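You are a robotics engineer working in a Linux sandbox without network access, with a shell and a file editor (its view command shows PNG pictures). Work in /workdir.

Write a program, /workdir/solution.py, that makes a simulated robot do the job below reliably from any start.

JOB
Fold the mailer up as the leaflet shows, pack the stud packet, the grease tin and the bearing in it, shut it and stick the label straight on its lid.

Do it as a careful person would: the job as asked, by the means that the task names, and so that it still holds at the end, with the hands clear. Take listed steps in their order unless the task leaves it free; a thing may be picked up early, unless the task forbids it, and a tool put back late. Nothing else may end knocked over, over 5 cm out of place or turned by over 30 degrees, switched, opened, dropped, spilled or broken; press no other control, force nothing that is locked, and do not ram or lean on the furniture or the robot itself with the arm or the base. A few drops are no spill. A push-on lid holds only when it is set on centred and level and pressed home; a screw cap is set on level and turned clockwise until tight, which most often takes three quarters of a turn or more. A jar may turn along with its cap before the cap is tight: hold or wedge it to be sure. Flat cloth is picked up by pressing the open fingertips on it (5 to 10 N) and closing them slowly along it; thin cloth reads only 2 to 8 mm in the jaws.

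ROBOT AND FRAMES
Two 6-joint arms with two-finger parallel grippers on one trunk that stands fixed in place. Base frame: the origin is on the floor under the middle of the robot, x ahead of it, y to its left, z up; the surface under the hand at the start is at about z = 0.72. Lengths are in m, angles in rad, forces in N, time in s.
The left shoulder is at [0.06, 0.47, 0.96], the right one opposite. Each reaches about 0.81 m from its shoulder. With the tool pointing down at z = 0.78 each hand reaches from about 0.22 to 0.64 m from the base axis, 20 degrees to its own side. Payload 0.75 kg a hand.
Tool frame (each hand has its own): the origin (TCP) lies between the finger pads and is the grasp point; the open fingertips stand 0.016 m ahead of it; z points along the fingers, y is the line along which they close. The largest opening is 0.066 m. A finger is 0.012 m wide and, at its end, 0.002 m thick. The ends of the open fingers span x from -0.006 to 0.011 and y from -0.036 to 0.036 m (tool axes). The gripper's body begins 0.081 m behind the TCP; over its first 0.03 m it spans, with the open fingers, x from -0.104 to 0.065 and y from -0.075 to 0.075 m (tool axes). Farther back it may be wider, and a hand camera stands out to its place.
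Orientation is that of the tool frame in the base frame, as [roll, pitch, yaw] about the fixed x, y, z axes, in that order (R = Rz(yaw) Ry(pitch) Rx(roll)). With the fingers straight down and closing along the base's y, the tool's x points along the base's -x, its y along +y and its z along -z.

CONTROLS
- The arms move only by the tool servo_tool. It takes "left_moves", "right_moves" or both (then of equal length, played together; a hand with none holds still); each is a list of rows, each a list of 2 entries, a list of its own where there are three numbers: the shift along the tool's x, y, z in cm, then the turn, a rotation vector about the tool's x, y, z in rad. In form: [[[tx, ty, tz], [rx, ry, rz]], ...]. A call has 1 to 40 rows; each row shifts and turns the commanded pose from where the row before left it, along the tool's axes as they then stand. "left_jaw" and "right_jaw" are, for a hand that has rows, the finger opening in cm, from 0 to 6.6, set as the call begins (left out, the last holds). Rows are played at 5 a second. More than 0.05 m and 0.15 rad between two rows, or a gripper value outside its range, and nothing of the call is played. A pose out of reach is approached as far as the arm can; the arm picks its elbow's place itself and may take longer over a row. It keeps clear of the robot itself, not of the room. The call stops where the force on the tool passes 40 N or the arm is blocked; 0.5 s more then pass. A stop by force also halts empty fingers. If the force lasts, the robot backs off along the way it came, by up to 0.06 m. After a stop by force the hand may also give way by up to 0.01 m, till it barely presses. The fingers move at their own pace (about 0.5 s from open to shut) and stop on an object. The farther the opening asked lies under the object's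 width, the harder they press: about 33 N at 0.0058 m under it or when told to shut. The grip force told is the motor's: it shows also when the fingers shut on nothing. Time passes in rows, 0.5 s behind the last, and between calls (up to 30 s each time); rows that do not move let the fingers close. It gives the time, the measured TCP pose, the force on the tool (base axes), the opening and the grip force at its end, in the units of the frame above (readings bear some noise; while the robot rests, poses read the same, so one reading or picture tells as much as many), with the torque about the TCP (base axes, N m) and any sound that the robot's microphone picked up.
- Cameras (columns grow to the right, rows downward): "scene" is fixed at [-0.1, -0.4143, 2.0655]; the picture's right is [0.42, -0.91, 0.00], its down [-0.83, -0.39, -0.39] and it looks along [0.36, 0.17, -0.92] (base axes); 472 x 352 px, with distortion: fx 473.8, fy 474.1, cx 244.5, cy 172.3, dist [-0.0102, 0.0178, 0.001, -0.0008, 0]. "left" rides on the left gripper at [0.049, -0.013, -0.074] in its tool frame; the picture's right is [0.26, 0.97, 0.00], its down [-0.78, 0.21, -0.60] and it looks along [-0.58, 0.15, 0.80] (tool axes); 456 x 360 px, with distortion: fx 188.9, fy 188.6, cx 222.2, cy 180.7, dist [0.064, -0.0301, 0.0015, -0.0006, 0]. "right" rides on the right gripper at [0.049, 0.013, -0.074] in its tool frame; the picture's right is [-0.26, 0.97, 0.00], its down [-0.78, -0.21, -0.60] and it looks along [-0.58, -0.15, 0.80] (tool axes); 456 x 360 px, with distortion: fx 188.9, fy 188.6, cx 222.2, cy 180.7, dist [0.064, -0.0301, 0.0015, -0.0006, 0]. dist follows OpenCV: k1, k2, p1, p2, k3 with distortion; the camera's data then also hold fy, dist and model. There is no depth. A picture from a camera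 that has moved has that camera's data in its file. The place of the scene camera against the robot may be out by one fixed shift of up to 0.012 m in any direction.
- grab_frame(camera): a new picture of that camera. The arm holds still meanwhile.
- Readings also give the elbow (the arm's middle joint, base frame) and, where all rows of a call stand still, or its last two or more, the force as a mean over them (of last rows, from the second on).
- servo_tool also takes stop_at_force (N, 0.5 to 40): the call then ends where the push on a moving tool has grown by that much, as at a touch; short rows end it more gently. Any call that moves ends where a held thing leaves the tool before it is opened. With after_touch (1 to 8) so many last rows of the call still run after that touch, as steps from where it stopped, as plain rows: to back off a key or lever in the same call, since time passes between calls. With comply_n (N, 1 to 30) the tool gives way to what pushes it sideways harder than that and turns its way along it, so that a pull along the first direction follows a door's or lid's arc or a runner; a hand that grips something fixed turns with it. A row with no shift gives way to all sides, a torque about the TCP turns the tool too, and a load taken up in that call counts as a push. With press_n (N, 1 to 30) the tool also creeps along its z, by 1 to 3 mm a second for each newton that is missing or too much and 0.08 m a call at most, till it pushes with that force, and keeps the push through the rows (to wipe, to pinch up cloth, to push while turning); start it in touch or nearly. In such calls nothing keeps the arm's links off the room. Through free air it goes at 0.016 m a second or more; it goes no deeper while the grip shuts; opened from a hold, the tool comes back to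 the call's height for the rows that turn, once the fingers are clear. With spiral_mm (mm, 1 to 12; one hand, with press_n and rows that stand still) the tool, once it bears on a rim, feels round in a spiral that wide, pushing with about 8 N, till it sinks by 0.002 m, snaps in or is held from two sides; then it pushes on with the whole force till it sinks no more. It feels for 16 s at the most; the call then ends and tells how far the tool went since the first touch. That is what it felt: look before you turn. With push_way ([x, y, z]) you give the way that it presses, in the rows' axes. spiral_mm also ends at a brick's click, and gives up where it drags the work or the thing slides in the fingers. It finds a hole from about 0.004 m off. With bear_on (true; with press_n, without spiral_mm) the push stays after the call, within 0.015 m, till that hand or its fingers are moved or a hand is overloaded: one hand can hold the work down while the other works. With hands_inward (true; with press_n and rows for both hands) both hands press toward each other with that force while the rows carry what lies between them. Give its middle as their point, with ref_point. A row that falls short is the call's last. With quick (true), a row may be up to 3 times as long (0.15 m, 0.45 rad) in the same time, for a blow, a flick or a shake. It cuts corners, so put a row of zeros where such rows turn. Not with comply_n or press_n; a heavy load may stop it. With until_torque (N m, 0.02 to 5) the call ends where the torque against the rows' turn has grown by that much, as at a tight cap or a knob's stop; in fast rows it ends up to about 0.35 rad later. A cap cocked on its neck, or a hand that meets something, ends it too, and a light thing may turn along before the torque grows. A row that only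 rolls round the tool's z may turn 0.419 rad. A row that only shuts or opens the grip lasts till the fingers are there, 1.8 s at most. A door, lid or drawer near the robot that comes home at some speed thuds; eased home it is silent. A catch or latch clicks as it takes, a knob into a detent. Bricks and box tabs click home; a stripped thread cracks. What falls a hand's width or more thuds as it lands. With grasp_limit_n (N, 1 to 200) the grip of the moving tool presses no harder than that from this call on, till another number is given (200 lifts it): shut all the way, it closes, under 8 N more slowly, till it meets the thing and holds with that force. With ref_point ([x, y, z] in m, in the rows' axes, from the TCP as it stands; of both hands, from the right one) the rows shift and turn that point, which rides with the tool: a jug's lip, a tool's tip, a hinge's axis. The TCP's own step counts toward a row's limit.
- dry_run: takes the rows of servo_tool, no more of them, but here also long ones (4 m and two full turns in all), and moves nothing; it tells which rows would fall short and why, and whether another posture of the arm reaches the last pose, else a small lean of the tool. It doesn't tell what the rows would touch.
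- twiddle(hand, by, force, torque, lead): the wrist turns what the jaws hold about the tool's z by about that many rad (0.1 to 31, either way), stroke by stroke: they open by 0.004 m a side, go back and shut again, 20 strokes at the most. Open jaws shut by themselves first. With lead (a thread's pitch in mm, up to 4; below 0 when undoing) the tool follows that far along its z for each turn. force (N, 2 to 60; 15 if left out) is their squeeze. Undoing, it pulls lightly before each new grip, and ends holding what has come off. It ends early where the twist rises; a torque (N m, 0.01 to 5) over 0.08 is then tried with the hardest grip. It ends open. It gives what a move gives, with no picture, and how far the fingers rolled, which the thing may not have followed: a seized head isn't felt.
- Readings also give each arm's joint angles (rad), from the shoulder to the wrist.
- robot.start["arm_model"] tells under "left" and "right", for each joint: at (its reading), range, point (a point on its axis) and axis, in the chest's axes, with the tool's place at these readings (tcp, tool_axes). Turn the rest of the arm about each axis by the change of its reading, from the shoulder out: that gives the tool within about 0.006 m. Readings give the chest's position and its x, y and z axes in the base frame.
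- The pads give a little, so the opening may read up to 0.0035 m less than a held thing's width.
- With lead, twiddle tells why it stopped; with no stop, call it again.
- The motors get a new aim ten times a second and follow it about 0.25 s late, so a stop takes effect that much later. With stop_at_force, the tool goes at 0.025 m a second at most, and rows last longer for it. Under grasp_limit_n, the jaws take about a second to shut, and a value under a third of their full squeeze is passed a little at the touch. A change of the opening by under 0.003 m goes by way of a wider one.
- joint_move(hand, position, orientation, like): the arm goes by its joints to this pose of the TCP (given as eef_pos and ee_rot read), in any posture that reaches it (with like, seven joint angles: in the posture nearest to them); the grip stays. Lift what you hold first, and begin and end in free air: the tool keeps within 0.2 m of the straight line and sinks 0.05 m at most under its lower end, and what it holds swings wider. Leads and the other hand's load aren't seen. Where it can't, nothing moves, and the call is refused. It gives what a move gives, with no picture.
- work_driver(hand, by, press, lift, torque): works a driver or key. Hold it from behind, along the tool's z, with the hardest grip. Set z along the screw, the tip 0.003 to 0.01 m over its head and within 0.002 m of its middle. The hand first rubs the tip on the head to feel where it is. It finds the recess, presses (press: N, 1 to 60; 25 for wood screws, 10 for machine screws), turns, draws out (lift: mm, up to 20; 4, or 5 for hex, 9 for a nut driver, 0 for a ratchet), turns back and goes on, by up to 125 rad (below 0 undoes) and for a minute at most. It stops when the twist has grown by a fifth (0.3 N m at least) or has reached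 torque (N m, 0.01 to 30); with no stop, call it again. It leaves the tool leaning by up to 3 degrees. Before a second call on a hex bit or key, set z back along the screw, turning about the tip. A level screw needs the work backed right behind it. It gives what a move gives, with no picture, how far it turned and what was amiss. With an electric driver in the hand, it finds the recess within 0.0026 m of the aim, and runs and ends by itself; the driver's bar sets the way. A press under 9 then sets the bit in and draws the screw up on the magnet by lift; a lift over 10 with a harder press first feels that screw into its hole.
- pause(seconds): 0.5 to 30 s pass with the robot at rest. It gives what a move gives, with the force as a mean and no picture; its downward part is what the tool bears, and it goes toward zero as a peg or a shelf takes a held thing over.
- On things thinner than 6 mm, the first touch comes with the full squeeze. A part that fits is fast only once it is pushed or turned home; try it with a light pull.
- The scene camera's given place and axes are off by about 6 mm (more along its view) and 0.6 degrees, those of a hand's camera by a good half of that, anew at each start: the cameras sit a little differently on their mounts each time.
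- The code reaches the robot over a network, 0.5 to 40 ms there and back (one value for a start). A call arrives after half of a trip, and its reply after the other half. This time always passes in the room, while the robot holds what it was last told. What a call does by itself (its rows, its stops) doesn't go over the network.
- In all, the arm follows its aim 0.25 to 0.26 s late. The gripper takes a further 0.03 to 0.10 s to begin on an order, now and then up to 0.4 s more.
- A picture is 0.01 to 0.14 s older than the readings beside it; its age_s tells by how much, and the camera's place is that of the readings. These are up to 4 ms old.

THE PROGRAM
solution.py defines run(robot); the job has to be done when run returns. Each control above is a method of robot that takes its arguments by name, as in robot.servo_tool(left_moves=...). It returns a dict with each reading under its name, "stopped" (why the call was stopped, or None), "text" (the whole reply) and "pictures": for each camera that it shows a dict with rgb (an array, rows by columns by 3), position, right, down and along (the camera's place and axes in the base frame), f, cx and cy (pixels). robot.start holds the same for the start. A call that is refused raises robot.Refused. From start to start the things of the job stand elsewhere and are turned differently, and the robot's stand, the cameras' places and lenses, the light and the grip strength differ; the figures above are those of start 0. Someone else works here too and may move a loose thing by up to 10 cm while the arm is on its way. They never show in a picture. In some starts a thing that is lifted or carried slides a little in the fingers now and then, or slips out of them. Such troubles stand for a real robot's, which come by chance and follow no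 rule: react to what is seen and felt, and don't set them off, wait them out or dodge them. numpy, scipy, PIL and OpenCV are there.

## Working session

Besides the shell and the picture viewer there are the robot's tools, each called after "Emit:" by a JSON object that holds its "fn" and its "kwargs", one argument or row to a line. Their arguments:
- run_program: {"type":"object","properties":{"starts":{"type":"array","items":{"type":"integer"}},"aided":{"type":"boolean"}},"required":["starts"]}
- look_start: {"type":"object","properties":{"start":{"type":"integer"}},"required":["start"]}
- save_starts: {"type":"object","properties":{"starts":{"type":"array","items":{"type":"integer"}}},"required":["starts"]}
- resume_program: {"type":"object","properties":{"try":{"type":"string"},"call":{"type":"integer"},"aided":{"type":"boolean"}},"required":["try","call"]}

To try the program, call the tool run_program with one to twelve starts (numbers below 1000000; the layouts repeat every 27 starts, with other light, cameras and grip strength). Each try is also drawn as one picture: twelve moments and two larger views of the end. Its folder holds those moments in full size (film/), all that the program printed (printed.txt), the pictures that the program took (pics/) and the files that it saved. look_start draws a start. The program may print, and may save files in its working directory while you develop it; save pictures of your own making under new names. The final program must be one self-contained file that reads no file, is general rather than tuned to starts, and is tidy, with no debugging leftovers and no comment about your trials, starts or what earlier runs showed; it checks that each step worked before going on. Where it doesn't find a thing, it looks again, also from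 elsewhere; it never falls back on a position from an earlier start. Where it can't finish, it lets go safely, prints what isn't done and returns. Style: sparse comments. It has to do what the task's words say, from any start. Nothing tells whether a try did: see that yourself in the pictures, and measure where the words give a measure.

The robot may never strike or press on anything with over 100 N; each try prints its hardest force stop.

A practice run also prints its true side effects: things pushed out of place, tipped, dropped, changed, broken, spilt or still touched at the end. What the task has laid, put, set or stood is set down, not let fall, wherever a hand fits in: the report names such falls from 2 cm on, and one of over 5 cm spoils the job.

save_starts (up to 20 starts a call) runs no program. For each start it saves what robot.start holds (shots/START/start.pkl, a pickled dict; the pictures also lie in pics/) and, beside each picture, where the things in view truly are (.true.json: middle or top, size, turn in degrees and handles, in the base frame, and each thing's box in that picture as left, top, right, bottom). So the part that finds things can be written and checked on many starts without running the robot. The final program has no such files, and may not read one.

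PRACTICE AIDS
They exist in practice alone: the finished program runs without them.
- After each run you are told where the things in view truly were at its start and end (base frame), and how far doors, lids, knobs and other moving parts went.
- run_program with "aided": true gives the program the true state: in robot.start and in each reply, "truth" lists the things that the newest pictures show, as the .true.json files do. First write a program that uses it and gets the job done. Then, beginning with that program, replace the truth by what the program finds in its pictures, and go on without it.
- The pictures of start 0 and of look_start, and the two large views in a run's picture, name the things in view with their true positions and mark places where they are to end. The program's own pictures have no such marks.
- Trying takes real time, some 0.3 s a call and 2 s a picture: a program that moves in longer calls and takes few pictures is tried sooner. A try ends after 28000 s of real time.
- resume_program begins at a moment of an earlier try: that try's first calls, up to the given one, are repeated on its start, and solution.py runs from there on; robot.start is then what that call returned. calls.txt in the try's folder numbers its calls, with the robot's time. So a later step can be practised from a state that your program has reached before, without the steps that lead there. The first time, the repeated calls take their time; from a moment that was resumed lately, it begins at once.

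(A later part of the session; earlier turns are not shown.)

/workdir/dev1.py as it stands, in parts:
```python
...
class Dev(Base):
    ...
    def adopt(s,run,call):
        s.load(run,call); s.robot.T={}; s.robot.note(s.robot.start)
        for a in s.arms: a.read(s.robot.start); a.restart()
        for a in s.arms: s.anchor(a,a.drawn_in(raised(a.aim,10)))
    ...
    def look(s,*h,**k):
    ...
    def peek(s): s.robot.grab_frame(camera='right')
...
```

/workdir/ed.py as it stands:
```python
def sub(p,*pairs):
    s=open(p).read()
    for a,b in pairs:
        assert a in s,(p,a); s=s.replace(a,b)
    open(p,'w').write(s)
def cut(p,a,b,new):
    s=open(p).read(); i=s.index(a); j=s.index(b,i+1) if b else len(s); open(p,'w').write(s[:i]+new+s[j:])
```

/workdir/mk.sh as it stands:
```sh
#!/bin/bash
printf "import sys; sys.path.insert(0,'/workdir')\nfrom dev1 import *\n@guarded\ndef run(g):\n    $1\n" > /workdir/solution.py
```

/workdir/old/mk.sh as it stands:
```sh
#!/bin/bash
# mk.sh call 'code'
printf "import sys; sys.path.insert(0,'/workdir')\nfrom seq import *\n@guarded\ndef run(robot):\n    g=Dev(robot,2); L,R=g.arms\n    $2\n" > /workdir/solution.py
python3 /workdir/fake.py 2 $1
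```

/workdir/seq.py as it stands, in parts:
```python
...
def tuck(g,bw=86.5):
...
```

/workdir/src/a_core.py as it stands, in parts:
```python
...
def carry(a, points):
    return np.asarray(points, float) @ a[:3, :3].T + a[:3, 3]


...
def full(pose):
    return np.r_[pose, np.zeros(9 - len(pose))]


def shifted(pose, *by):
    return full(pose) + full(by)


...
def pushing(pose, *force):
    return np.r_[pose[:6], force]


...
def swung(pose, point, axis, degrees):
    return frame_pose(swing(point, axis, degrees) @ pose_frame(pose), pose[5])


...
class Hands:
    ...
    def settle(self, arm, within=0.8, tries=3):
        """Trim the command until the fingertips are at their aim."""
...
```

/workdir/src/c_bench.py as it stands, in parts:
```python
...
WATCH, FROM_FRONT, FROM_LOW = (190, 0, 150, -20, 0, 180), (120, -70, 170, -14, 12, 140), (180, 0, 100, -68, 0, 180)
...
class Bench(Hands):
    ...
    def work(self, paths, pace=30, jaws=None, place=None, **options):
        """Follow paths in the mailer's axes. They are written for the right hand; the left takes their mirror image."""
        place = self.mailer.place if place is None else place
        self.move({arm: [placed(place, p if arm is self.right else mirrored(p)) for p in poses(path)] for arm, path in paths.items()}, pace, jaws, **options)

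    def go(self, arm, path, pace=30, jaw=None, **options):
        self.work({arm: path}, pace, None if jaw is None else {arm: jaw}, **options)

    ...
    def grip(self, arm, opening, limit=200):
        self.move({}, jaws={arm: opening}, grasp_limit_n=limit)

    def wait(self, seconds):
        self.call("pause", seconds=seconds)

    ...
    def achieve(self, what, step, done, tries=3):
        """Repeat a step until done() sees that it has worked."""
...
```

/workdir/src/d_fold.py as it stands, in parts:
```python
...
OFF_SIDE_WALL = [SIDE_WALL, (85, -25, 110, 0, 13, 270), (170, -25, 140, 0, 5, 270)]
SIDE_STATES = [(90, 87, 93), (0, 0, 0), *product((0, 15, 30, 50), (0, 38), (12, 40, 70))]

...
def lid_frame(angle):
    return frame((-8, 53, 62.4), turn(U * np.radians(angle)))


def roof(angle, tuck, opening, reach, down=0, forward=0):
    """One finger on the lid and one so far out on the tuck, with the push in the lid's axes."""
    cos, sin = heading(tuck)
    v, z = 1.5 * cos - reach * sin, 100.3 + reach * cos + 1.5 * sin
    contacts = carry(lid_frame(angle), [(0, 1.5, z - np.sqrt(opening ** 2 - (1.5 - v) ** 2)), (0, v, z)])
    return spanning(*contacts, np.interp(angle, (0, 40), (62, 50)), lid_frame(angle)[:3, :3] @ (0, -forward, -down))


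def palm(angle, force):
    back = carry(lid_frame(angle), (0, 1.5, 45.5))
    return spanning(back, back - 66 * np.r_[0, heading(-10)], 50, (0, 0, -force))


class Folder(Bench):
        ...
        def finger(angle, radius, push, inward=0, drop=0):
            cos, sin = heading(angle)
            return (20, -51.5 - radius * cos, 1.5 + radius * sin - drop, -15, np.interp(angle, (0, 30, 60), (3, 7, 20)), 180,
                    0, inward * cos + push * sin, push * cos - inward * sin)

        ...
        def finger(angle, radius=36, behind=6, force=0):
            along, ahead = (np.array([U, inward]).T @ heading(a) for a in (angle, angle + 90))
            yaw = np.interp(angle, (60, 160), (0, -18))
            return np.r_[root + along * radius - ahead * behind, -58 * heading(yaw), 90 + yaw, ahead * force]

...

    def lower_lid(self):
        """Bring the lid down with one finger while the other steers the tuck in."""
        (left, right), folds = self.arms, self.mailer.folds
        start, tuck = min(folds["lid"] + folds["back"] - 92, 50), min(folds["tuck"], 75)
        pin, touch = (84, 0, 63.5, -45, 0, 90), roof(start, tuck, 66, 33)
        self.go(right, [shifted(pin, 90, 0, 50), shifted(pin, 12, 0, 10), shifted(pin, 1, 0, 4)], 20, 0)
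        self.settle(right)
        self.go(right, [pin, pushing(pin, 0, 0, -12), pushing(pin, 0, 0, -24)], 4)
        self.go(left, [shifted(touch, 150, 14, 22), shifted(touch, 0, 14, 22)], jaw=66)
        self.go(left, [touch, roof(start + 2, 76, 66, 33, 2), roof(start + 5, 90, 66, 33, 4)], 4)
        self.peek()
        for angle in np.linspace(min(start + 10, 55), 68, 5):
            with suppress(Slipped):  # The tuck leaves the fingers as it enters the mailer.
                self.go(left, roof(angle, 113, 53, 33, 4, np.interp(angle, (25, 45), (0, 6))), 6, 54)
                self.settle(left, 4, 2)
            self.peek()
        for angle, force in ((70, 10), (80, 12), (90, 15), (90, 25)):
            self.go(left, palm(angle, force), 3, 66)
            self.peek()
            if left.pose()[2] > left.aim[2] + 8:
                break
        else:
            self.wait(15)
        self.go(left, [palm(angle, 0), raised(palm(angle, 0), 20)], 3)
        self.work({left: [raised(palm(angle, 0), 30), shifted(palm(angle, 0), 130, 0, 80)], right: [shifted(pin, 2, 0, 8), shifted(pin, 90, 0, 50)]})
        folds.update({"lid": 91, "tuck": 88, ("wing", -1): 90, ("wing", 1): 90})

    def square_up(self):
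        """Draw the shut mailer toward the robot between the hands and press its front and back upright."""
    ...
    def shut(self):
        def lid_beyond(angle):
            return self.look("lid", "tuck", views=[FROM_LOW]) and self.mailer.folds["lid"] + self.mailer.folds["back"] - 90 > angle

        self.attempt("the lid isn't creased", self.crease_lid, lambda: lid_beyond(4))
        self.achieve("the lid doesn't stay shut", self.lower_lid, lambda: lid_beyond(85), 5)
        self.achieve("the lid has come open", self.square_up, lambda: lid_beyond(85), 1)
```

```bash
cd /workdir && python3 - <<'P'
from ed import sub
sub('src/d_fold.py',
("def palm(angle, force):",'''def on_tuck(angle, tuck):
    """A pinch on the tuck from the side, with the lid and the tuck at these angles."""
    ridge = carry(lid_frame(angle), (48, 0, 100.3))
    return swung(full((*(ridge + 33 * Z), -85, 0, 0)), ridge, U, angle + tuck)


def palm(angle, force):'''),
("""    def lower_lid(self):
""",'''    def pin_side(self, arm):
        self.go(arm, [shifted(SIDE_TOP, 90, 0, 50), shifted(SIDE_TOP, 12, 0, 10), shifted(SIDE_TOP, 1, 0, 4)], 20, 0)
        self.settle(arm)
        self.go(arm, [SIDE_TOP, pushing(SIDE_TOP, 0, 0, -12), pushing(SIDE_TOP, 0, 0, -24)], 4)

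    def lid_angle(self):
        return self.mailer.folds["lid"] + self.mailer.folds["back"] - 90

    def raise_lid(self):
        """Bend a lid that has failed to shut back up by its tuck."""
        left, right = self.arms
        arc = [on_tuck(*angles) for angles in [*np.linspace((self.lid_angle(), self.mailer.folds["tuck"]), (-25, 95), 8), (-8, 80), (10, 66)]]
        self.pin_side(left)
        self.go(right, shifted(arc[0], 110), jaw=50)
        self.go(right, arc[0], 15)
        self.grip(right, 0)
        self.go(right, arc[1:], 8)
        self.peek()
        self.grip(right, 30)
        self.work({left: OFF_SIDE_TOP, right: [shifted(arc[-1], 120), (170, 30, 165, -62, 0, 180)]}, 15)
        self.mailer.folds.update(lid=15, tuck=64)

    def lower_lid(self):
'''),
("""        start, tuck = min(folds["lid"] + folds["back"] - 92, 50), min(folds["tuck"], 75)
        pin, touch = (84, 0, 63.5, -45, 0, 90), roof(start, tuck, 66, 33)
        self.go(right, [shifted(pin, 90, 0, 50), shifted(pin, 12, 0, 10), shifted(pin, 1, 0, 4)], 20, 0)
        self.settle(right)
        self.go(right, [pin, pushing(pin, 0, 0, -12), pushing(pin, 0, 0, -24)], 4)
""","""        start = min(self.lid_angle() - 2, 50)
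        touch = roof(start, min(folds["tuck"], 75), 66, 33)
        self.pin_side(right)
"""),
("right: [shifted(pin, 2, 0, 8), shifted(pin, 90, 0, 50)]})\n        folds.update","right: OFF_SIDE_TOP})\n        folds.update"),
("SIDE_STATES =","SIDE_TOP = (84, 0, 63.5, -45, 0, 90)\nOFF_SIDE_TOP = [shifted(SIDE_TOP, 2, 0, 8), shifted(SIDE_TOP, 90, 0, 50)]\nSIDE_STATES ="),
("""and self.mailer.folds["lid"] + self.mailer.folds["back"] - 90 > angle
""","""and self.lid_angle() > angle

        def close():
            if 28 < self.lid_angle() < 155 - self.mailer.folds["tuck"]:
                self.achieve("the lid can't be raised again", self.raise_lid, lambda: not lid_beyond(28), 2)
            self.lower_lid()
"""),
("self.lower_lid, lambda: lid_beyond(85), 5)","close, lambda: lid_beyond(85), 5)"))
P
./mk.sh "g.adopt('101_start90',555); g.look('lid','tuck',views=[FROM_LOW]); g.lower_lid(); g.look('lid','tuck',views=[FROM_LOW])"
grep -l "left the tool" runs/09*/out.txt runs/08*/out.txt runs/101*/out.txt | tr '\n' ' '; grep -h "left the tool" runs/09*/out.txt | head -3
```

```text
runs/090_start38/out.txt runs/090_start39/out.txt runs/090_start52/out.txt runs/097_start80/out.txt runs/082_start11/out.txt runs/082_start9/out.txt runs/101_start84/out.txt   !#589 stopped in row 1 (left hand): the held thing left the tool; the commanded pose is now the measured one
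RECOVER#589 Failed('stopped in row 1 (left hand): the held thing left the tool; the commanded pose is now the measured one') ['lower_lid:458', 'settle:330']
  !#587 stopped in row 1 (left hand): the held thing left the tool; the commanded pose is now the measured one
```

Emit:
{"fn": "resume_program", "kwargs": {
  "try": "100_start90",
  "call": 567,
  "aided": true
}}

```text
start 90: the program ran to its end; ended at 1112 s after 49 calls; force stops 0; side effects: none; picture: runs/106_start90/film.png
truly, at the start (base frame, m): mailer middle [0.283, -0.18, 0.721], turned -84.0 degrees; stud packet middle [0.425, 0.023, 0.728], turned -99.0 degrees; mailer inside top [0.287, -0.18, 0.723], turned -84.0 degrees; grease tin middle [0.339, 0.132, 0.728], turned 145.0 degrees; bearing middle [0.504, 0.061, 0.728], turned 37.0 degrees; label middle [0.357, -0.501, 0.795], turned -96.0 degrees; mailer left inner wall middle [0.265, 0.005, 0.721], turned to -0.0 degrees (shut 90.0, open 0.0); mailer left wall top middle [0.268, -0.028, 0.721], turned to -0.0 degrees (shut 90.0, open 0.0); mailer left back ear middle [0.353, -0.065, 0.721], turned to 0.0 degrees (shut 90.0, open 0.0); mailer left outer wall middle [0.272, -0.062, 0.721], turned to -0.0 degrees (shut 90.0, open 0.0); mailer left lid wing middle [0.435, -0.065, 0.721], turned to 0.0 degrees (shut 90.0, open 0.0); label feeder middle [0.402, -0.505, 0.757], turned -96.0 degrees; leaflet middle [0.569, -0.597, 0.863], turned -88.0 degrees; mailer left front ear middle [0.193, -0.081, 0.721], turned to -0.0 degrees (shut 90.0, open 0.0); mailer right back ear middle [0.374, -0.279, 0.721], turned to 0.0 degrees (shut 90.0, open 0.0); mailer right lid wing middle [0.455, -0.263, 0.721], turned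 to 0.0 degrees (shut 90.0, open 0.0)
truly, at the end (base frame, m): label middle [0.357, -0.501, 0.795], turned -96.0 degrees; mailer right wall top middle [0.376, -0.028, 0.782], turned to 94.4 degrees (shut 90.0, open 0.0); mailer left wall top middle [0.375, 0.142, 0.783], turned to 87.7 degrees (shut 90.0, open 0.0); mailer right outer wall middle [0.376, -0.031, 0.752], turned to 89.6 degrees (shut 90.0, open 0.0); mailer left outer wall middle [0.375, 0.146, 0.752], turned to 89.5 degrees (shut 90.0, open 0.0); mailer right lid wing middle [0.377, -0.018, 0.758], turned to 94.8 degrees (shut 90.0, open 0.0); mailer right inner wall middle [0.376, -0.024, 0.752], turned to 84.9 degrees (shut 90.0, open 0.0); mailer left inner wall middle [0.375, 0.139, 0.753], turned to 91.6 degrees (shut 90.0, open 0.0); mailer left lid wing middle [0.376, 0.133, 0.758], turned to 93.9 degrees (shut 90.0, open 0.0); mailer lid middle [0.376, 0.057, 0.78], turned to 91.4 degrees (shut 90.0, open 0.0); spacer bush middle [0.308, 0.4, 0.731], turned -90.0 degrees; mailer back wall middle [0.426, 0.057, 0.752], turned to 91.3 degrees (shut 90.0, open 0.0); mailer tuck flap middle [0.327, 0.057, 0.751], turned to 88.1 degrees (shut 90.0, open 0.0); mailer front wall middle [0.321, 0.057, 0.752], turned to 84.9 degrees (shut 90.0, open 0.0); spacer bush middle [0.308, 0.47, 0.731], turned -90.0 degrees; punch plate middle [0.208, 0.41, 0.746], turned -90.0 degrees
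truly, parts that move: mailer left inner wall turns from 90 (shut) to 0 (open) degrees: -0 at the start, -0 to 115.2 on the way, 91.6 at the end; mailer left wall top turns from 90 (shut) to 0 (open) degrees: -0 at the start, -0.7 to 91.8 on the way, 87.7 at the end; mailer left back ear turns from 90 (shut) to 0 (open) degrees: 0 at the start, -5.4 to 166 on the way, 89.5 at the end; mailer left outer wall turns from 90 (shut) to 0 (open) degrees: -0 at the start, -0.5 to 90.7 on the way, 89.5 at the end; mailer left lid wing turns from 90 (shut) to 0 (open) degrees: 0 at the start, -14.5 to 172 on the way, 93.9 at the end; mailer left front ear turns from 90 (shut) to 0 (open) degrees: -0 at the start, -11.2 to 172 on the way, 89.4 at the end; mailer right back ear turns from 90 (shut) to 0 (open) degrees: 0 at the start, -5.4 to 153.2 on the way, 89.5 at the end; mailer right lid wing turns from 90 (shut) to 0 (open) degrees: 0 at the start, -6.5 to 172 on the way, 94.8 at the end
```

```bash
cd /workdir; cat runs/106_start90/log.txt | cut -c1-170
```

```text
#556 M(-6 -5 0) lfe=89 liw=92 llw=94 low=90 lwt=88 riw=91 rlw=95 row=90 rwt=89 st(373 88 11 1) gr(399 28 11 113) be(355 35 11 57) 
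#557 M(-6 -5 0) lbe=90 
#558 L(-180 0 100) e(-2 0 -2) F(0 -4 2) R(180 0 100) e(0 -1 -3) F(-1 0 2) M(-6 -5 0) 
#559 L(-180 0 100) e(-2 1 -1) F(0 -3 2) R(180 0 100) e(0 -1 -3) F(-1 1 1) M(-6 -5 0) 
#562 L(-190 0 150) e(-1 -1 0) F(0 0 -3) R(190 0 150) e(-2 0 1) F(3 -3 1) M(-6 -5 0) 
#563 L(-190 0 150) e(-1 -1 1) F(0 0 -3) R(190 0 150) e(-2 0 1) F(3 -2 1) M(-6 -5 0) 
look#565 t1050 (0.95) (374 57 -90) e(0 0 -1) l 19? tf 64? lwt 88 liw 92/88
ck 565 look
#566 R(85 0 68) e(0 0 0) F(3 -2 2) M(0 0 1) bw=91 fw=87 l=19 rbe=90 rfe=89 tf=63 
#567 R(84 0 64) e(0 1 -1) F(0 -1 20) M(0 0 1) 
#568 L(8 29 165) e(-1 -3 -1) F(-3 -5 2) M(0 0 1) 
#569 L(8 12 127) e(-1 0 -3) F(3 3 0) M(0 0 1) l=26 tf=90 
#571 L(8 9 119) e(-1 -3 -2) F(2 2 2) o54 M(0 0 1) l=33 tf=111 
#572 L(8 9 119) e(-1 -1 -1) F(1 0 2) o55 M(0 0 0) tf=113 
#574 L(8 0 110) e(0 -3 -4) F(2 3 0) o55 M(0 0 0) l=40 rwt=90 tf=112 
#575 L(8 0 110) e(0 -3 -3) F(-3 -2 1) o54 M(0 0 0) riw=89 
#576 L(8 0 110) e(2 -2 0) F(-2 -3 1) o54 M(0 0 0) l=36 
#578 L(8 -7 100) e(1 -1 -1) F(3 6 2) o54 M(0 0 0) l=46 tf=114 
#580 L(8 -13 90) e(-1 0 -2) F(4 3 0) o53 M(0 0 0) l=56 tf=117 
#582 L(8 -16 78) e(-2 0 -4) F(0 0 6) o55 M(0 0 0) l=69 tf=115 
#583 L(8 -16 78) e(-2 0 -4) F(2 3 -1) o55 M(0 0 0) 
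#584 L(8 -16 78) e(-2 -1 -2) F(2 1 0) o55 M(0 0 0) tf=112 
#586 L(8 -21 89) e(-5 3 -4) F(-1 -2 6) M(0 0 0) fw=85 tf=100 
#588 L(8 -23 81) e(-6 -4 -10) F(-1 -2 6) M(0 0 0) l=91 tf=88 
#590 L(8 -24 73) e(-3 -2 -3) F(0 2 13) M(0 0 0) 
#592 L(8 -24 73) e(-3 -3 -3) F(1 1 21) M(0 0 0) rwt=92 
#594 M(0 0 0) riw=85 rwt=94 
#595 L(8 -24 93) e(-1 -2 -2) F(1 2 -2) M(0 0 0) 
#596 L(-122 -24 153) e(0 1 3) F(3 4 -3) R(174 0 114) e(2 2 -1) F(-2 4 -3) M(0 0 0) 
#597 L(-180 0 100) e(-1 -1 -2) F(0 -3 3) R(180 0 100) e(2 0 -1) F(0 0 1) M(0 0 0) 
#598 L(-180 0 100) e(-1 -1 -1) F(1 -3 2) R(180 0 100) e(2 -1 -1) F(-1 0 1) M(0 0 0) 
#601 L(-190 0 150) e(0 0 1) F(-1 -1 -3) R(190 0 150) e(0 -1 0) F(4 -3 0) M(0 0 0) 
#602 L(-190 0 150) e(0 0 1) F(-1 0 -3) R(190 0 150) e(0 -1 0) F(4 -3 1) M(0 0 0) 
look#604 t1112 (0.97) (373 56 -90) e(-1 0 0) l 87? tf 90? rwt 94/88 riw 85/88
ck 604 look
```

```bash
cd /workdir && for r in 101_start84 090_start38 090_start39 090_start52; do echo $r; grep -B4 -A4 "^  !.*left the tool" runs/$r/log.txt | grep -v RECOV | tail -12 | cut -c1-110; done; python3 - <<'P'
import glob
# durations of the calls that lower the lid in every unaided try
for d in sorted(glob.glob('/workdir/runs/09[56]_*')+glob.glob('/workdir/runs/100_*')):
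    L=[l.split() for l in open(d+'/calls.txt')]; T=[float(l[1]) for l in L]
    P=[i for i,l in enumerate(L) if l[3]=='pause' and 15<T[i]-T[i-1]<16.2 and i>480]
    if not P: continue
    i=P[0] if 'start90' in d else P[-1]; j=i
    while L[j][3]!='grab_frame': j-=1
    print(d[14:],*[f'{T[k]-T[k-1]:.1f}' for k in range(j+3,i)])
P
```

```text
101_start84
notice bearing (582 323 0) (-1 -1) (0.96)
#530 L(-272 187 5) e(2 3 1) F(4 5 -1) M(-1 0 0) 
#531 L(-272 187 5) e(1 3 0) F(2 4 0) o41 M(-1 0 0) 
#532 L(20 -23 10) e(-247 170 20) F(-2 -6 2) M(-1 0 0) 
  !#532 stopped in row 8 (left hand): the held thing left the tool; the commanded pose is now the measured one
#533 L(-272 187 30) e(0 8 11) F(-2 -7 1) M(-1 0 0) 
#534 L(-272 187 30) e(0 8 11) F(1 4 0) o14 M(-1 0 0) 
#535 R(352 -62 200) e(1 1 -4) F(1 0 1) M(-1 0 0) 
090_start38
#585 L(8 -13 90) e(-3 2 -1) F(3 3 1) o53 M(0 0 0) l=52 tf=120 
#587 L(8 -16 78) e(-3 4 0) F(0 1 6) o54 M(0 0 0) l=61 
#588 L(8 -16 78) e(-3 3 -3) F(0 1 5) o58 M(0 0 0) l=65 tf=117 
#589 L(8 -16 78) e(-3 2 -3) F(-1 0 2) o57 M(0 0 0) 
  !#589 stopped in row 1 (left hand): the held thing left the tool; the commanded pose is now the measured one
#590 L(5 -14 75) e(1 0 2) F(-1 -2 -2) M(-1 1 0) l=60 tf=110 
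#591 R(84 0 64) e(-2 2 4) F(-1 0 2) o14 M(-1 1 0) 
#592 L(-33 -23 106) e(3 3 9) F(4 4 -2) M(-18 3 0) l=35 tf=68 st(390 107 11 -4) gr(416 49 11 -10) be(371 55 11 
090_start39
#583 L(8 -13 90) e(-2 0 -3) F(3 4 3) o54 M(0 1 0) l=57 
#585 L(8 -16 78) e(-2 0 -4) F(-1 1 6) o54 M(0 1 0) l=69 
#586 L(8 -16 78) e(-2 -1 -4) F(-2 -2 1) o54 M(0 1 0) tf=113 
#587 L(8 -16 78) e(-1 -1 -3) F(-1 -2 2) o54 M(0 1 0) 
  !#587 stopped in row 1 (left hand): the held thing left the tool; the commanded pose is now the measured one
#588 L(7 -18 75) e(1 0 2) F(-2 -1 -2) M(-1 1 0) l=65 tf=104 
#589 R(84 0 64) e(-3 3 5) F(-1 -1 1) o14 M(0 3 0) l=62 rlw=100 st(391 84 11 -4) 
#590 L(-32 -26 106) e(3 3 8) F(2 3 -3) M(-4 13 -2) l=45 rlw=95 tf=77 st(402 87 11 -6) gr(421 24 11 -113) be(37
090_start52
#582 L(8 -7 101) e(1 -3 0) F(-2 -3 1) o55 M(1 0 1) l=48 
#584 L(8 -13 90) e(1 -1 -1) F(5 3 2) o54 M(1 0 1) l=57 tf=112 
#586 L(8 -16 78) e(0 -2 -3) F(1 0 4) o55 M(1 0 1) l=70 tf=110 
#587 L(8 -16 78) e(0 0 -2) F(1 1 2) o55 M(1 -1 1) l=68 tf=113 
  !#587 stopped in row 1 (left hand): the held thing left the tool; the commanded pose is now the measured one
#588 L(8 -17 76) e(2 -1 2) F(1 -1 -1) M(2 2 0) fw=86 l=63 tf=102 st(368 77 11 -4) 
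#589 R(84 0 64) e(-5 1 5) F(1 -1 5) o13 M(2 2 0) l=61 rlw=117 
#590 L(-30 -26 107) e(4 1 8) F(3 2 -3) M(1 4 0) l=48 rlw=104 tf=80 gr(400 24 11 -175) 
095_start55 0.9 0.7 1.4 3.3 2.9 1.0 1.1 0.7 0.7 1.1 1.1 1.4 1.9 1.1 1.4 0.7
095_start56 0.7 1.3 3.4 3.1 0.9 0.7 0.7 1.1 1.7 1.1 1.3 2.1 1.2 1.1 0.8
095_start57 0.8 0.8 1.3 3.3 3.0 0.9 1.1 0.7 0.7 1.7 1.1 1.4 1.9 1.2 1.2 0.7
095_start58 0.8 0.8 1.3 3.3 3.1 1.4 0.7 1.2 0.7 0.7 1.2 0.7 1.9 2.1 0.7 0.7 2.1 1.2 1.1 0.7
095_start59 0.7 0.7 1.4 3.3 2.9 1.1 1.1 1.1 0.7 1.0 1.1 1.3 2.2 1.1 1.1 0.8
095_start61 0.8 0.8 1.3 3.3 3.0 0.9 1.2 0.8 0.7 1.1 1.2 1.1 2.0 1.2 1.1 0.7
095_start64 0.7 0.8 1.3 3.4 2.9 1.0 1.1 0.7 0.8 1.1 0.7 0.8 1.6 0.8 1.1 0.8 1.9 1.2 1.1 0.9
095_start65 0.8 0.7 1.3 3.6 2.9 0.9 0.9 0.7 1.2 0.7 0.7 1.6 1.1 1.3 2.2 1.1 1.2 0.7
095_start66 0.8 0.7 1.3 3.3 3.2 1.0 0.8 0.7 1.6 1.2 1.2 1.1 0.8 0.8 1.9 1.2 1.2 0.7
095_start67 0.7 0.8 1.3 3.3 2.9 1.0 1.1 0.8 0.7 1.8 1.6 1.7 1.9 1.1 1.2 0.7
095_start69 0.7 0.7 1.4 3.3 2.9 1.0 1.2 0.7 1.6 1.1 1.6 1.9 1.1 1.1 0.7
095_start70 0.8 0.7 1.4 3.3 2.9 1.0 1.1 0.7 0.7 1.2 1.1 1.1 2.0 1.1 1.1 0.7
096_start60 0.7 0.8 1.5 3.4 2.9 0.9 1.2 0.7 0.8 1.6 1.9 2.3 1.3 1.2 2.0 1.1 1.2 0.7
096_start63 0.7 0.9 1.4 3.4 3.0 0.9 1.3 0.9 0.7 1.4 1.1 1.4 2.2 1.1 1.2 0.7
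096_start71 0.7 0.7 1.4 3.3 3.0 1.1 0.7 0.7 1.3 0.7 1.1 1.2 1.3 2.0 1.2 1.1 0.7
096_start72 0.8 1.3 3.6 2.9 1.0 1.1 0.7 0.8 1.7 1.1 1.6 2.1 1.1 1.2 0.7
096_start73 1.3 3.5 2.9 1.0 1.1 0.7 0.8 1.2 1.1 1.5 2.4 1.1 1.1 0.9
096_start74 0.7 0.9 1.3 3.4 3.1 0.9 1.1 0.7 0.7 1.1 1.2 1.5 2.2 1.1 1.1 0.7
096_start75 0.7 0.7 1.3 3.3 3.0 0.9 1.1 0.7 0.8 1.1 1.1 1.3 2.1 1.2 1.1 0.7
096_start77 0.7 1.3 3.4 3.1 1.0 1.1 0.7 0.7 1.7 1.3 1.2 1.9 1.2 1.1 0.7
096_start79 0.8 1.3 3.4 2.9 1.1 0.7 0.8 1.2 0.9 1.4 1.3 0.8 0.7 2.0 1.1 1.2 0.7
096_start80 0.8 0.7 1.4 3.4 3.0 0.9 1.2 0.7 0.8 1.1 1.2 1.1 2.0 1.1 1.1 0.8
096_start88 0.8 0.7 1.3 3.4 3.3 0.9 0.7 0.8 1.1 1.2 0.9 1.9 1.8 2.1 1.1 1.2 0.7
096_start94 0.9 0.7 1.4 3.3 3.0 0.9 0.8 1.1 0.8 0.7 1.2 1.1 1.5 2.1 1.2 1.1 0.7
100_start103 0.7 0.7 1.4 3.3 2.9 1.0 1.1 0.7 0.8 1.2 1.1 1.2 1.9 1.1 1.2 0.7
100_start105 0.8 0.8 1.3 3.3 3.0 0.9 0.7 0.8 1.1 1.6 1.2 1.5 2.1 1.1 1.2 0.7
100_start81 0.7 0.7 1.3 3.6 3.0 0.9 0.7 1.1 0.9 0.8 1.8 1.2 1.3 1.9 1.1 1.2 0.7
100_start82 1.3 3.4 3.1 1.2 0.7 1.1 0.8 0.7 1.1 1.2 1.9 1.9 1.1 1.2 0.7
100_start83 0.7 0.7 1.4 3.5 3.0 0.9 1.0 0.7 1.2 0.8 0.7 1.2 1.1 1.4 1.9 1.1 1.2 0.7
100_start84 1.3 2.6 2.7 1.3 0.7 0.7 0.8 0.7 0.7 1.0 1.9 1.1 1.2 0.7
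100_start90 0.8 0.9 1.4 2.9 2.8 0.9 1.0 0.9 0.9 0.8 1.1 2.1 1.1 1.2 0.7
100_start91 0.8 0.7 1.4 3.4 2.9 1.0 0.7 0.8 1.8 1.1 1.2 1.3 2.2 1.2 1.1 0.8
100_start95 0.8 0.7 1.4 3.3 3.0 1.0 0.7 0.8 1.1 1.3 1.1 1.2 2.0 1.1 1.4 0.7
100_start96 0.7 0.7 1.6 3.3 2.9 0.9 1.3 0.8 0.7 1.6 1.2 1.1 1.9 1.1 1.2 0.7
100_start97 0.7 0.7 1.3 3.4 2.9 0.9 0.7 0.8 1.1 1.1 1.1 1.9 0.7 2.2 1.2 1.1 0.7
```

```bash
cd /workdir && python3 - <<'P'
from ed import sub
sub('src/d_fold.py',
("""            with suppress(Slipped):  # The tuck leaves the fingers as it enters the mailer.
                self.go(left, roof(angle, 113, 53, 33, 4, np.interp(angle, (25, 45), (0, 6))), 6, 54)
                self.settle(left, 4, 2)
""","""            for trims in (2, 0, 0, 0, 0):
                with suppress(Slipped):  # The robot halts whenever the springy card leaves a finger.
                    self.go(left, roof(angle, 113, 53, 33, 4, np.interp(angle, (25, 45), (0, 6))), 6, 54)
                    self.settle(left, 4, trims)
                    break
"""))
P
cat > solution.py <<'P'
import sys; sys.path.insert(0,'/workdir')
from dev1 import *
@guarded
def run(g):
    g.adopt('101_start90',555); L,R=g.arms; look=lambda: g.look('lid','tuck',views=[FROM_LOW]); look()
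    g.pin_side(R)
    p=[full((*carry(lid_frame(a),(0,2,75)),-50,0,180)) for a in (10,30,50,70,90)]
    g.go(L,[shifted(p[0],150,20,20),shifted(p[0],0,20,20)],jaw=0); g.go(L,p+[pushing(p[-1],0,0,-20)],5); g.peek(); g.wait(15); g.go(L,[p[3],p[2],p[1],shifted(p[1],150,0,20)],8)
    g.mailer.folds.update({"lid": 91, "tuck": 88}); look()
    g.raise_lid(); look()
    g.lower_lid(); look(); g.square_up(); look()
P
```

```text
(no output)
```

Emit:
{"fn": "resume_program", "kwargs": {
  "try": "100_start90",
  "call": 567,
  "aided": true
}}

```text
start 90: the program ran to its end; ended at 1239 s after 99 calls; force stops 0; side effects: none; picture: runs/107_start90/film.png
truly, at the start (base frame, m): mailer middle [0.283, -0.18, 0.721], turned -84.0 degrees; stud packet middle [0.425, 0.023, 0.728], turned -99.0 degrees; mailer inside top [0.287, -0.18, 0.723], turned -84.0 degrees; grease tin middle [0.339, 0.132, 0.728], turned 145.0 degrees; bearing middle [0.504, 0.061, 0.728], turned 37.0 degrees; label middle [0.357, -0.501, 0.795], turned -96.0 degrees; mailer left inner wall middle [0.265, 0.005, 0.721], turned to -0.0 degrees (shut 90.0, open 0.0); mailer left wall top middle [0.268, -0.028, 0.721], turned to -0.0 degrees (shut 90.0, open 0.0); mailer left back ear middle [0.353, -0.065, 0.721], turned to 0.0 degrees (shut 90.0, open 0.0); mailer left outer wall middle [0.272, -0.062, 0.721], turned to -0.0 degrees (shut 90.0, open 0.0); mailer left lid wing middle [0.435, -0.065, 0.721], turned to 0.0 degrees (shut 90.0, open 0.0); label feeder middle [0.402, -0.505, 0.757], turned -96.0 degrees; leaflet middle [0.569, -0.597, 0.863], turned -88.0 degrees; mailer left front ear middle [0.193, -0.081, 0.721], turned to -0.0 degrees (shut 90.0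, open 0.0); mailer right back ear middle [0.374, -0.279, 0.721], turned to 0.0 degrees (shut 90.0, open 0.0); mailer right lid wing middle [0.455, -0.263, 0.721], turned to 0.0 degrees (shut 90.0, open 0.0)
truly, at the end (base frame, m): mailer middle [0.354, 0.097, 0.721], turned -91.0 degrees; stud packet middle [0.354, 0.129, 0.731], turned -2.0 degrees; bearing middle [0.333, 0.073, 0.731], turned 55.0 degrees; label middle [0.357, -0.501, 0.795], turned -96.0 degrees; mailer left lid wing middle [0.353, 0.173, 0.792], turned to 93.7 degrees (shut 90.0, open 0.0); mailer left wall top middle [0.357, 0.182, 0.783], turned to 86.9 degrees (shut 90.0, open 0.0); mailer left outer wall middle [0.357, 0.186, 0.752], turned to 89.6 degrees (shut 90.0, open 0.0); mailer left inner wall middle [0.356, 0.178, 0.753], turned to 92.4 degrees (shut 90.0, open 0.0); mailer tuck flap middle [0.302, 0.098, 0.856], turned to -6.9 degrees (shut 90.0, open 0.0); mailer lid middle [0.363, 0.097, 0.811], turned to 54.6 degrees (shut 90.0, open 0.0); mailer right wall top middle [0.352, 0.012, 0.783], turned to 89.9 degrees (shut 90.0, open 0.0); mailer right lid wing middle [0.349, 0.022, 0.792], turned to 94.7 degrees (shut 90.0, open 0.0); mailer right outer wall middle [0.352, 0.008, 0.752], turned to 89.6 degrees (shut 90.0, open 0.0); mailer front wall middle [0.304, 0.098, 0.752], turned to 91.2 degrees (shut 90.0, open 0.0); mailer right inner wall middle [0.352, 0.016, 0.753], turned to 89.5 degrees (shut 90.0, open 0.0); punch plate middle [0.208, 0.41, 0.746], turned -90.0 degrees
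truly, parts that move: mailer left inner wall turns from 90 (shut) to 0 (open) degrees: -0 at the start, -0 to 92.4 on the way, 92.4 at the end; mailer left wall top turns from 90 (shut) to 0 (open) degrees: -0 at the start, -0 to 87.8 on the way, 86.9 at the end; mailer left back ear turns from 90 (shut) to 0 (open) degrees: 0 at the start, 0 to 91.2 on the way, 89.4 at the end; mailer left outer wall turns from 90 (shut) to 0 (open) degrees: -0 at the start, -0 to 90.5 on the way, 89.6 at the end; mailer left lid wing turns from 90 (shut) to 0 (open) degrees: 0 at the start, 0 to 94.7 on the way, 93.7 at the end; mailer left front ear turns from 90 (shut) to 0 (open) degrees: -0 at the start, -0 to 91.2 on the way, 89.5 at the end; mailer right back ear turns from 90 (shut) to 0 (open) degrees: 0 at the start, 0 to 90.6 on the way, 90.6 at the end; mailer right lid wing turns from 90 (shut) to 0 (open) degrees: 0 at the start, 0 to 95.4 on the way, 94.7 at the end
```

```bash
cd /workdir; sed -n '9,50p' runs/107_start90/log.txt | grep -v "^ck\|L(-1[89]0 0" | cut -c1-170
```

```text
#566 R(85 0 67) e(0 -1 0) F(3 -2 1) M(0 0 1) bw=91 fw=87 l=19 tf=63 
#567 R(84 0 63) e(1 1 -1) F(0 1 21) M(0 0 1) 
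#568 L(8 62 157) e(-1 2 0) F(-3 -4 0) M(0 0 0) 
#569 L(8 -22 64) e(1 4 4) F(0 2 23) M(0 0 0) l=88 tf=3 
#571 M(-1 0 0) fw=83 l=100 tf=-49 
#572 L(-142 17 148) e(-1 1 1) F(1 4 -3) M(-1 0 0) bw=85 l=62 
look#580 t1100 (0.93) (372 48 -90) e(0 0 0) bw 87? l 58 tf -7
#581 L(-85 0 68) e(-2 0 0) F(-2 -3 2) M(0 0 0) l=58 
#582 L(-85 0 68) e(0 1 0) F(-3 -3 3) M(0 0 0) 
#583 L(-85 0 68) e(1 2 0) F(0 1 2) M(0 0 0) 
#584 L(-85 0 68) e(0 0 -1) F(2 2 -3) M(0 0 0) 
#585 L(-84 0 64) e(0 0 -1) F(-1 -1 23) M(0 0 0) 
#586 R(150 -51 145) e(1 0 -3) F(2 -2 3) o50 M(0 0 0) 
#587 R(40 -51 145) e(0 -2 0) F(2 -2 3) o50 M(0 0 0) 
#588 R(40 -51 145) e(0 -1 -1) F(4 -3 3) o2 M(0 0 0) lfe=91 l=60 tf=-10 
#589 R(40 4 169) e(0 -2 -2) F(-2 2 -3) o2 M(-1 2 1) bw=83 l=21 tf=61 gr(401 21 11 115) be(357 27 11 58) 
#591 R(40 4 169) e(0 -2 -1) F(-2 3 -3) o30 M(-1 2 1) lbe=91 l=24 tf=34 
#592 L(-174 0 114) e(1 1 1) F(1 3 -3) R(170 30 165) e(1 2 -1) F(0 1 -2) o30 M(-2 2 2) lbe=89 lfe=89 
look#600 t1143 (0.90) (374 49 -88) e(0 0 0) l 20? tf 25?
#601 R(85 0 68) e(-1 1 2) F(2 -3 3) M(0 0 0) l=21 rbe=89 
#602 R(85 0 68) e(0 1 0) F(1 -1 2) M(0 0 0) 
#603 R(85 0 68) e(-1 1 0) F(-2 2 -2) M(0 0 0) 
#604 R(85 0 68) e(0 0 -1) F(-2 4 -3) M(0 0 0) 
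#605 R(84 0 64) e(-2 -1 -1) F(1 -1 24) M(0 0 0) 
#606 L(8 44 181) e(0 -2 1) F(-4 -5 2) M(0 0 0) tf=25 
#607 L(8 18 131) e(-6 4 -6) F(3 5 -4) M(0 0 0) l=45 
#609 L(8 15 123) e(-3 -1 -1) F(3 4 0) o54 M(0 0 0) l=52 
#611 L(8 4 114) e(-3 -3 -5) F(3 3 -1) o54 M(0 0 0) l=66 
#612 L(8 4 114) e(-3 -3 -4) F(0 0 -2) o54 M(0 0 0) 
#613 L(8 4 114) e(0 0 0) F(-1 -1 0) o54 M(0 0 0) l=62 
#615 L(8 -5 103) e(-1 -3 -6) F(4 3 -1) o54 M(0 0 0) l=76 
#616 L(8 -5 103) e(-1 -1 -1) F(0 1 -2) o54 M(0 0 0) l=73 
```

```bash
cd /workdir && python3 - <<'P'
from ed import sub
sub('src/d_fold.py',("(48, 0, 100.3)","(60, 0, 100.3)"),("(-25, 95), 8), (-8, 80), (10, 66)]]","(-32, 110), 9), (-12, 85), (8, 60)]]"))
P
cat > solution.py <<'P'
import sys; sys.path.insert(0,'/workdir')
from dev1 import *
@guarded
def run(g):
    g.adopt('101_start90',555); L,R=g.arms; look=lambda: g.look('lid','tuck',views=[FROM_LOW]); look()
    g.pin_side(R)
    p=[full((*carry(lid_frame(a),(0,2,75)),-50,0,180)) for a in (10,30,50,70,82)]
    g.go(L,[shifted(p[0],150,20,20),shifted(p[0],0,20,20)],jaw=0); g.go(L,p,5); g.peek(); g.go(L,[p[3],p[2],p[1],shifted(p[1],150,0,20)],8)
    g.go(R,OFF_SIDE_TOP); look()
    g.lower_lid(); look()
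    g.raise_lid(); look()
    g.lower_lid(); look(); g.square_up(); look()
P
```

```text
(no output)
```

Emit:
{"fn": "resume_program", "kwargs": {
  "try": "100_start90",
  "call": 567,
  "aided": true
}}

```text
start 90: the program ran to its end; ended at 1285 s after 141 calls; force stops 0; side effects: none; picture: runs/108_start90/film.png
truly, at the start (base frame, m): mailer middle [0.283, -0.18, 0.721], turned -84.0 degrees; stud packet middle [0.425, 0.023, 0.728], turned -99.0 degrees; mailer inside top [0.287, -0.18, 0.723], turned -84.0 degrees; grease tin middle [0.339, 0.132, 0.728], turned 145.0 degrees; bearing middle [0.504, 0.061, 0.728], turned 37.0 degrees; label middle [0.357, -0.501, 0.795], turned -96.0 degrees; mailer left inner wall middle [0.265, 0.005, 0.721], turned to -0.0 degrees (shut 90.0, open 0.0); mailer left wall top middle [0.268, -0.028, 0.721], turned to -0.0 degrees (shut 90.0, open 0.0); mailer left back ear middle [0.353, -0.065, 0.721], turned to 0.0 degrees (shut 90.0, open 0.0); mailer left outer wall middle [0.272, -0.062, 0.721], turned to -0.0 degrees (shut 90.0, open 0.0); mailer left lid wing middle [0.435, -0.065, 0.721], turned to 0.0 degrees (shut 90.0, open 0.0); label feeder middle [0.402, -0.505, 0.757], turned -96.0 degrees; leaflet middle [0.569, -0.597, 0.863], turned -88.0 degrees; mailer left front ear middle [0.193, -0.081, 0.721], turned to -0.0 degrees (shut 90.0, open 0.0); mailer right back ear middle [0.374, -0.279, 0.721], turned to 0.0 degrees (shut 90.0, open 0.0); mailer right lid wing middle [0.455, -0.263, 0.721], turned to 0.0 degrees (shut 90.0, open 0.0)
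truly, at the end (base frame, m): label middle [0.357, -0.501, 0.795], turned -96.0 degrees; mailer right wall top middle [0.351, -0.034, 0.782], turned to 94.8 degrees (shut 90.0, open 0.0); mailer left wall top middle [0.346, 0.137, 0.783], turned to 86.8 degrees (shut 90.0, open 0.0); mailer right outer wall middle [0.351, -0.037, 0.752], turned to 89.6 degrees (shut 90.0, open 0.0); mailer right lid wing middle [0.352, -0.023, 0.758], turned to 95.0 degrees (shut 90.0, open 0.0); mailer right inner wall middle [0.351, -0.03, 0.752], turned to 84.5 degrees (shut 90.0, open 0.0); mailer left outer wall middle [0.346, 0.14, 0.752], turned to 89.6 degrees (shut 90.0, open 0.0); mailer left inner wall middle [0.346, 0.133, 0.753], turned to 92.5 degrees (shut 90.0, open 0.0); mailer left lid wing middle [0.347, 0.127, 0.758], turned to 93.8 degrees (shut 90.0, open 0.0); mailer lid middle [0.348, 0.052, 0.78], turned to 91.4 degrees (shut 90.0, open 0.0); spacer bush middle [0.308, 0.4, 0.731], turned -90.0 degrees; mailer front wall middle [0.296, 0.05, 0.752], turned to 88.9 degrees (shut 90.0, open 0.0); mailer back wall middle [0.399, 0.053, 0.752], turned to 91.2 degrees (shut 90.0, open 0.0); punch plate middle [0.208, 0.41, 0.746], turned -90.0 degrees; spacer bush middle [0.308, 0.47, 0.731], turned -90.0 degrees; label feeder middle [0.402, -0.505, 0.757], turned -96.0 degrees
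truly, parts that move: mailer left inner wall turns from 90 (shut) to 0 (open) degrees: -0 at the start, -0 to 92.5 on the way, 92.5 at the end; mailer left wall top turns from 90 (shut) to 0 (open) degrees: -0 at the start, -0 to 87.8 on the way, 86.8 at the end; mailer left back ear turns from 90 (shut) to 0 (open) degrees: 0 at the start, 0 to 91 on the way, 89.4 at the end; mailer left outer wall turns from 90 (shut) to 0 (open) degrees: -0 at the start, -0 to 90.4 on the way, 89.6 at the end; mailer left lid wing turns from 90 (shut) to 0 (open) degrees: 0 at the start, 0 to 93.9 on the way, 93.8 at the end; mailer left front ear turns from 90 (shut) to 0 (open) degrees: -0 at the start, -0 to 90.2 on the way, 89.4 at the end; mailer right back ear turns from 90 (shut) to 0 (open) degrees: 0 at the start, 0 to 0 on the way, 0 at the end; mailer right lid wing turns from 90 (shut) to 0 (open) degrees: 0 at the start, 0 to 95.1 on the way, 95 at the end
```

```bash
cd /workdir; sed -n '9,$p' runs/108_start90/log.txt | grep "look#\| l=\|tf=\|!" | sed 's/ e(.*F([^)]*)//' | cut -c1-130
```

```text
#566 R(85 0 68) M(0 0 1) bw=91 fw=87 l=19 tf=63 
#569 L(8 -21 75) M(0 0 1) l=80 
#571 L(-142 17 148) M(0 0 1) l=42 tf=60 
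look#580 t1086 (0.95) (373 53 -91) e(-1 0 0) l 41 tf 60
#587 L(8 -10 106) M(0 1 0) l=58 tf=65 
#589 L(8 -9 98) o54 M(0 1 0) l=76 tf=69 
#590 L(8 -9 98) o54 M(0 1 0) l=75 
#591 L(8 -9 98) o54 M(0 1 0) l=73 
#593 L(8 -11 93) o54 M(0 1 0) l=75 tf=78 
#596 L(8 -13 88) o54 M(1 4 -2) l=79 tf=71 st(378 84 11 -3) 
#598 L(8 -15 83) o54 M(1 4 -2) l=84 tf=60 
#600 L(8 -16 78) o55 M(1 5 -2) l=86 tf=53 
#601 L(8 -16 78) o54 M(1 5 -2) fw=91 tf=59 
#604 L(8 -21 89) M(1 7 -3) l=82 tf=62 be(359 33 11 52) 
#606 L(8 -23 81) M(1 7 -3) l=86 tf=56 
#608 L(8 -24 73) M(1 7 -3) tf=50 
#610 L(8 -24 73) M(1 7 -3) tf=46 
#612 M(1 7 -3) tf=38 
#613 L(8 -24 93) M(1 7 -3) l=65 tf=50 
#614 L(-122 -24 153) M(1 7 -3) l=54 
look#622 t1147 (0.96) (379 52 -94) e(0 0 0) l 54 tf 51 rwt 95/88 riw 84/88
#631 R(52 8 174) o2 M(0 4 2) l=22 riw=86 rwt=93 st(384 83 11 -2) gr(407 22 11 111) be(363 31 11 55) 
#633 R(52 8 174) o30 M(0 4 2) lbe=91 l=16 
look#642 t1190 (0.96) (383 52 -92) e(0 0 -1) bw 86? l 16 tf 49
#648 L(8 22 133) M(0 0 1) l=27 tf=83 
#650 L(8 18 125) o55 M(0 0 1) l=34 tf=106 
#652 L(8 6 116) o54 M(0 0 1) l=48 tf=102 
#656 L(8 -4 105) o54 M(0 0 0) l=61 tf=94 
#658 L(8 -4 105) o54 M(0 0 0) l=58 
#660 L(8 -12 92) o54 M(0 0 0) l=64 tf=97 
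#662 L(8 -16 78) o56 M(0 0 0) l=69 tf=106 
#664 L(8 -21 89) M(0 0 0) bw=91 fw=88 l=71 tf=102 
#666 L(8 -23 81) M(0 0 0) l=91 tf=88 
look#682 t1252 (0.97) (383 52 -92) e(0 0 0) fw 88 bw 91 l 91/88 tf 88
look#696 t1285 (0.98) (346 51 -88) e(0 -1 0) l 91 tf 88
```

```bash
cd /workdir && python3 - <<'P'
from ed import sub
sub('src/d_fold.py',
("""        for angle in np.linspace(min(start + 10, 55), 68, 5):
""","""        for angle, tuck, opening in zip(np.linspace(min(start + 10, 55), 68, 5), (126, 120, 120, 118, 113), (45.5, 49, 49, 50, 53)):
"""),
("roof(angle, 113, 53, 33, 4, np.interp(angle, (25, 45), (0, 6))), 6, 54)","roof(angle, tuck, opening, 33, 4, np.interp(angle, (25, 45), (0, 6))), 6, opening + 1)"))
P
cat > solution.py <<'P'
import sys; sys.path.insert(0,'/workdir')
from dev1 import *
@guarded
def run(g):
    g.adopt('101_start90',555); L,R=g.arms; look=lambda: g.look('lid','tuck',views=[FROM_LOW]); look()
    g.lower_lid(); look()
P
```

```text
(no output)
```

Emit:
{"fn": "resume_program", "kwargs": {
  "try": "100_start90",
  "call": 567,
  "aided": true
}}

```text
start 90: the program ran to its end; ended at 1111 s after 48 calls; force stops 0; side effects: none; picture: runs/109_start90/film.png
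truly, at the start (base frame, m): mailer middle [0.283, -0.18, 0.721], turned -84.0 degrees; stud packet middle [0.425, 0.023, 0.728], turned -99.0 degrees; mailer inside top [0.287, -0.18, 0.723], turned -84.0 degrees; grease tin middle [0.339, 0.132, 0.728], turned 145.0 degrees; bearing middle [0.504, 0.061, 0.728], turned 37.0 degrees; label middle [0.357, -0.501, 0.795], turned -96.0 degrees; mailer left inner wall middle [0.265, 0.005, 0.721], turned to -0.0 degrees (shut 90.0, open 0.0); mailer left wall top middle [0.268, -0.028, 0.721], turned to -0.0 degrees (shut 90.0, open 0.0); mailer left back ear middle [0.353, -0.065, 0.721], turned to 0.0 degrees (shut 90.0, open 0.0); mailer left outer wall middle [0.272, -0.062, 0.721], turned to -0.0 degrees (shut 90.0, open 0.0); mailer left lid wing middle [0.435, -0.065, 0.721], turned to 0.0 degrees (shut 90.0, open 0.0); label feeder middle [0.402, -0.505, 0.757], turned -96.0 degrees; leaflet middle [0.569, -0.597, 0.863], turned -88.0 degrees; mailer left front ear middle [0.193, -0.081, 0.721], turned to -0.0 degrees (shut 90.0, open 0.0); mailer right back ear middle [0.374, -0.279, 0.721], turned to 0.0 degrees (shut 90.0, open 0.0); mailer right lid wing middle [0.455, -0.263, 0.721], turned to 0.0 degrees (shut 90.0, open 0.0)
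truly, at the end (base frame, m): label middle [0.357, -0.501, 0.795], turned -96.0 degrees; mailer right wall top middle [0.376, -0.028, 0.783], turned to 88.9 degrees (shut 90.0, open 0.0); mailer left wall top middle [0.375, 0.142, 0.783], turned to 87.7 degrees (shut 90.0, open 0.0); mailer right outer wall middle [0.376, -0.031, 0.752], turned to 89.5 degrees (shut 90.0, open 0.0); mailer left outer wall middle [0.375, 0.146, 0.752], turned to 89.5 degrees (shut 90.0, open 0.0); mailer right inner wall middle [0.376, -0.024, 0.753], turned to 90.5 degrees (shut 90.0, open 0.0); mailer right lid wing middle [0.377, -0.018, 0.758], turned to 94.8 degrees (shut 90.0, open 0.0); mailer left inner wall middle [0.375, 0.139, 0.753], turned to 91.6 degrees (shut 90.0, open 0.0); mailer left lid wing middle [0.376, 0.133, 0.758], turned to 93.9 degrees (shut 90.0, open 0.0); mailer lid middle [0.376, 0.057, 0.78], turned to 91.3 degrees (shut 90.0, open 0.0); spacer bush middle [0.308, 0.4, 0.731], turned -90.0 degrees; mailer back wall middle [0.427, 0.058, 0.752], turned to 91.3 degrees (shut 90.0, open 0.0); mailer tuck flap middle [0.327, 0.057, 0.751], turned to 88.2 degrees (shut 90.0, open 0.0); mailer front wall middle [0.322, 0.057, 0.752], turned to 86.3 degrees (shut 90.0, open 0.0); spacer bush middle [0.308, 0.47, 0.731], turned -90.0 degrees; punch plate middle [0.208, 0.41, 0.746], turned -90.0 degrees
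truly, parts that move: mailer left inner wall turns from 90 (shut) to 0 (open) degrees: -0 at the start, -0 to 91.6 on the way, 91.6 at the end; mailer left wall top turns from 90 (shut) to 0 (open) degrees: -0 at the start, -0 to 87.8 on the way, 87.7 at the end; mailer left back ear turns from 90 (shut) to 0 (open) degrees: 0 at the start, 0 to 0 on the way, 0 at the end; mailer left outer wall turns from 90 (shut) to 0 (open) degrees: -0 at the start, -0 to 89.5 on the way, 89.5 at the end; mailer left lid wing turns from 90 (shut) to 0 (open) degrees: 0 at the start, 0 to 93.9 on the way, 93.9 at the end; mailer left front ear turns from 90 (shut) to 0 (open) degrees: -0 at the start, -0 to 89.4 on the way, 89.4 at the end; mailer right back ear turns from 90 (shut) to 0 (open) degrees: 0 at the start, 0 to 0 on the way, 0 at the end; mailer right lid wing turns from 90 (shut) to 0 (open) degrees: 0 at the start, 0 to 94.9 on the way, 94.8 at the end
```

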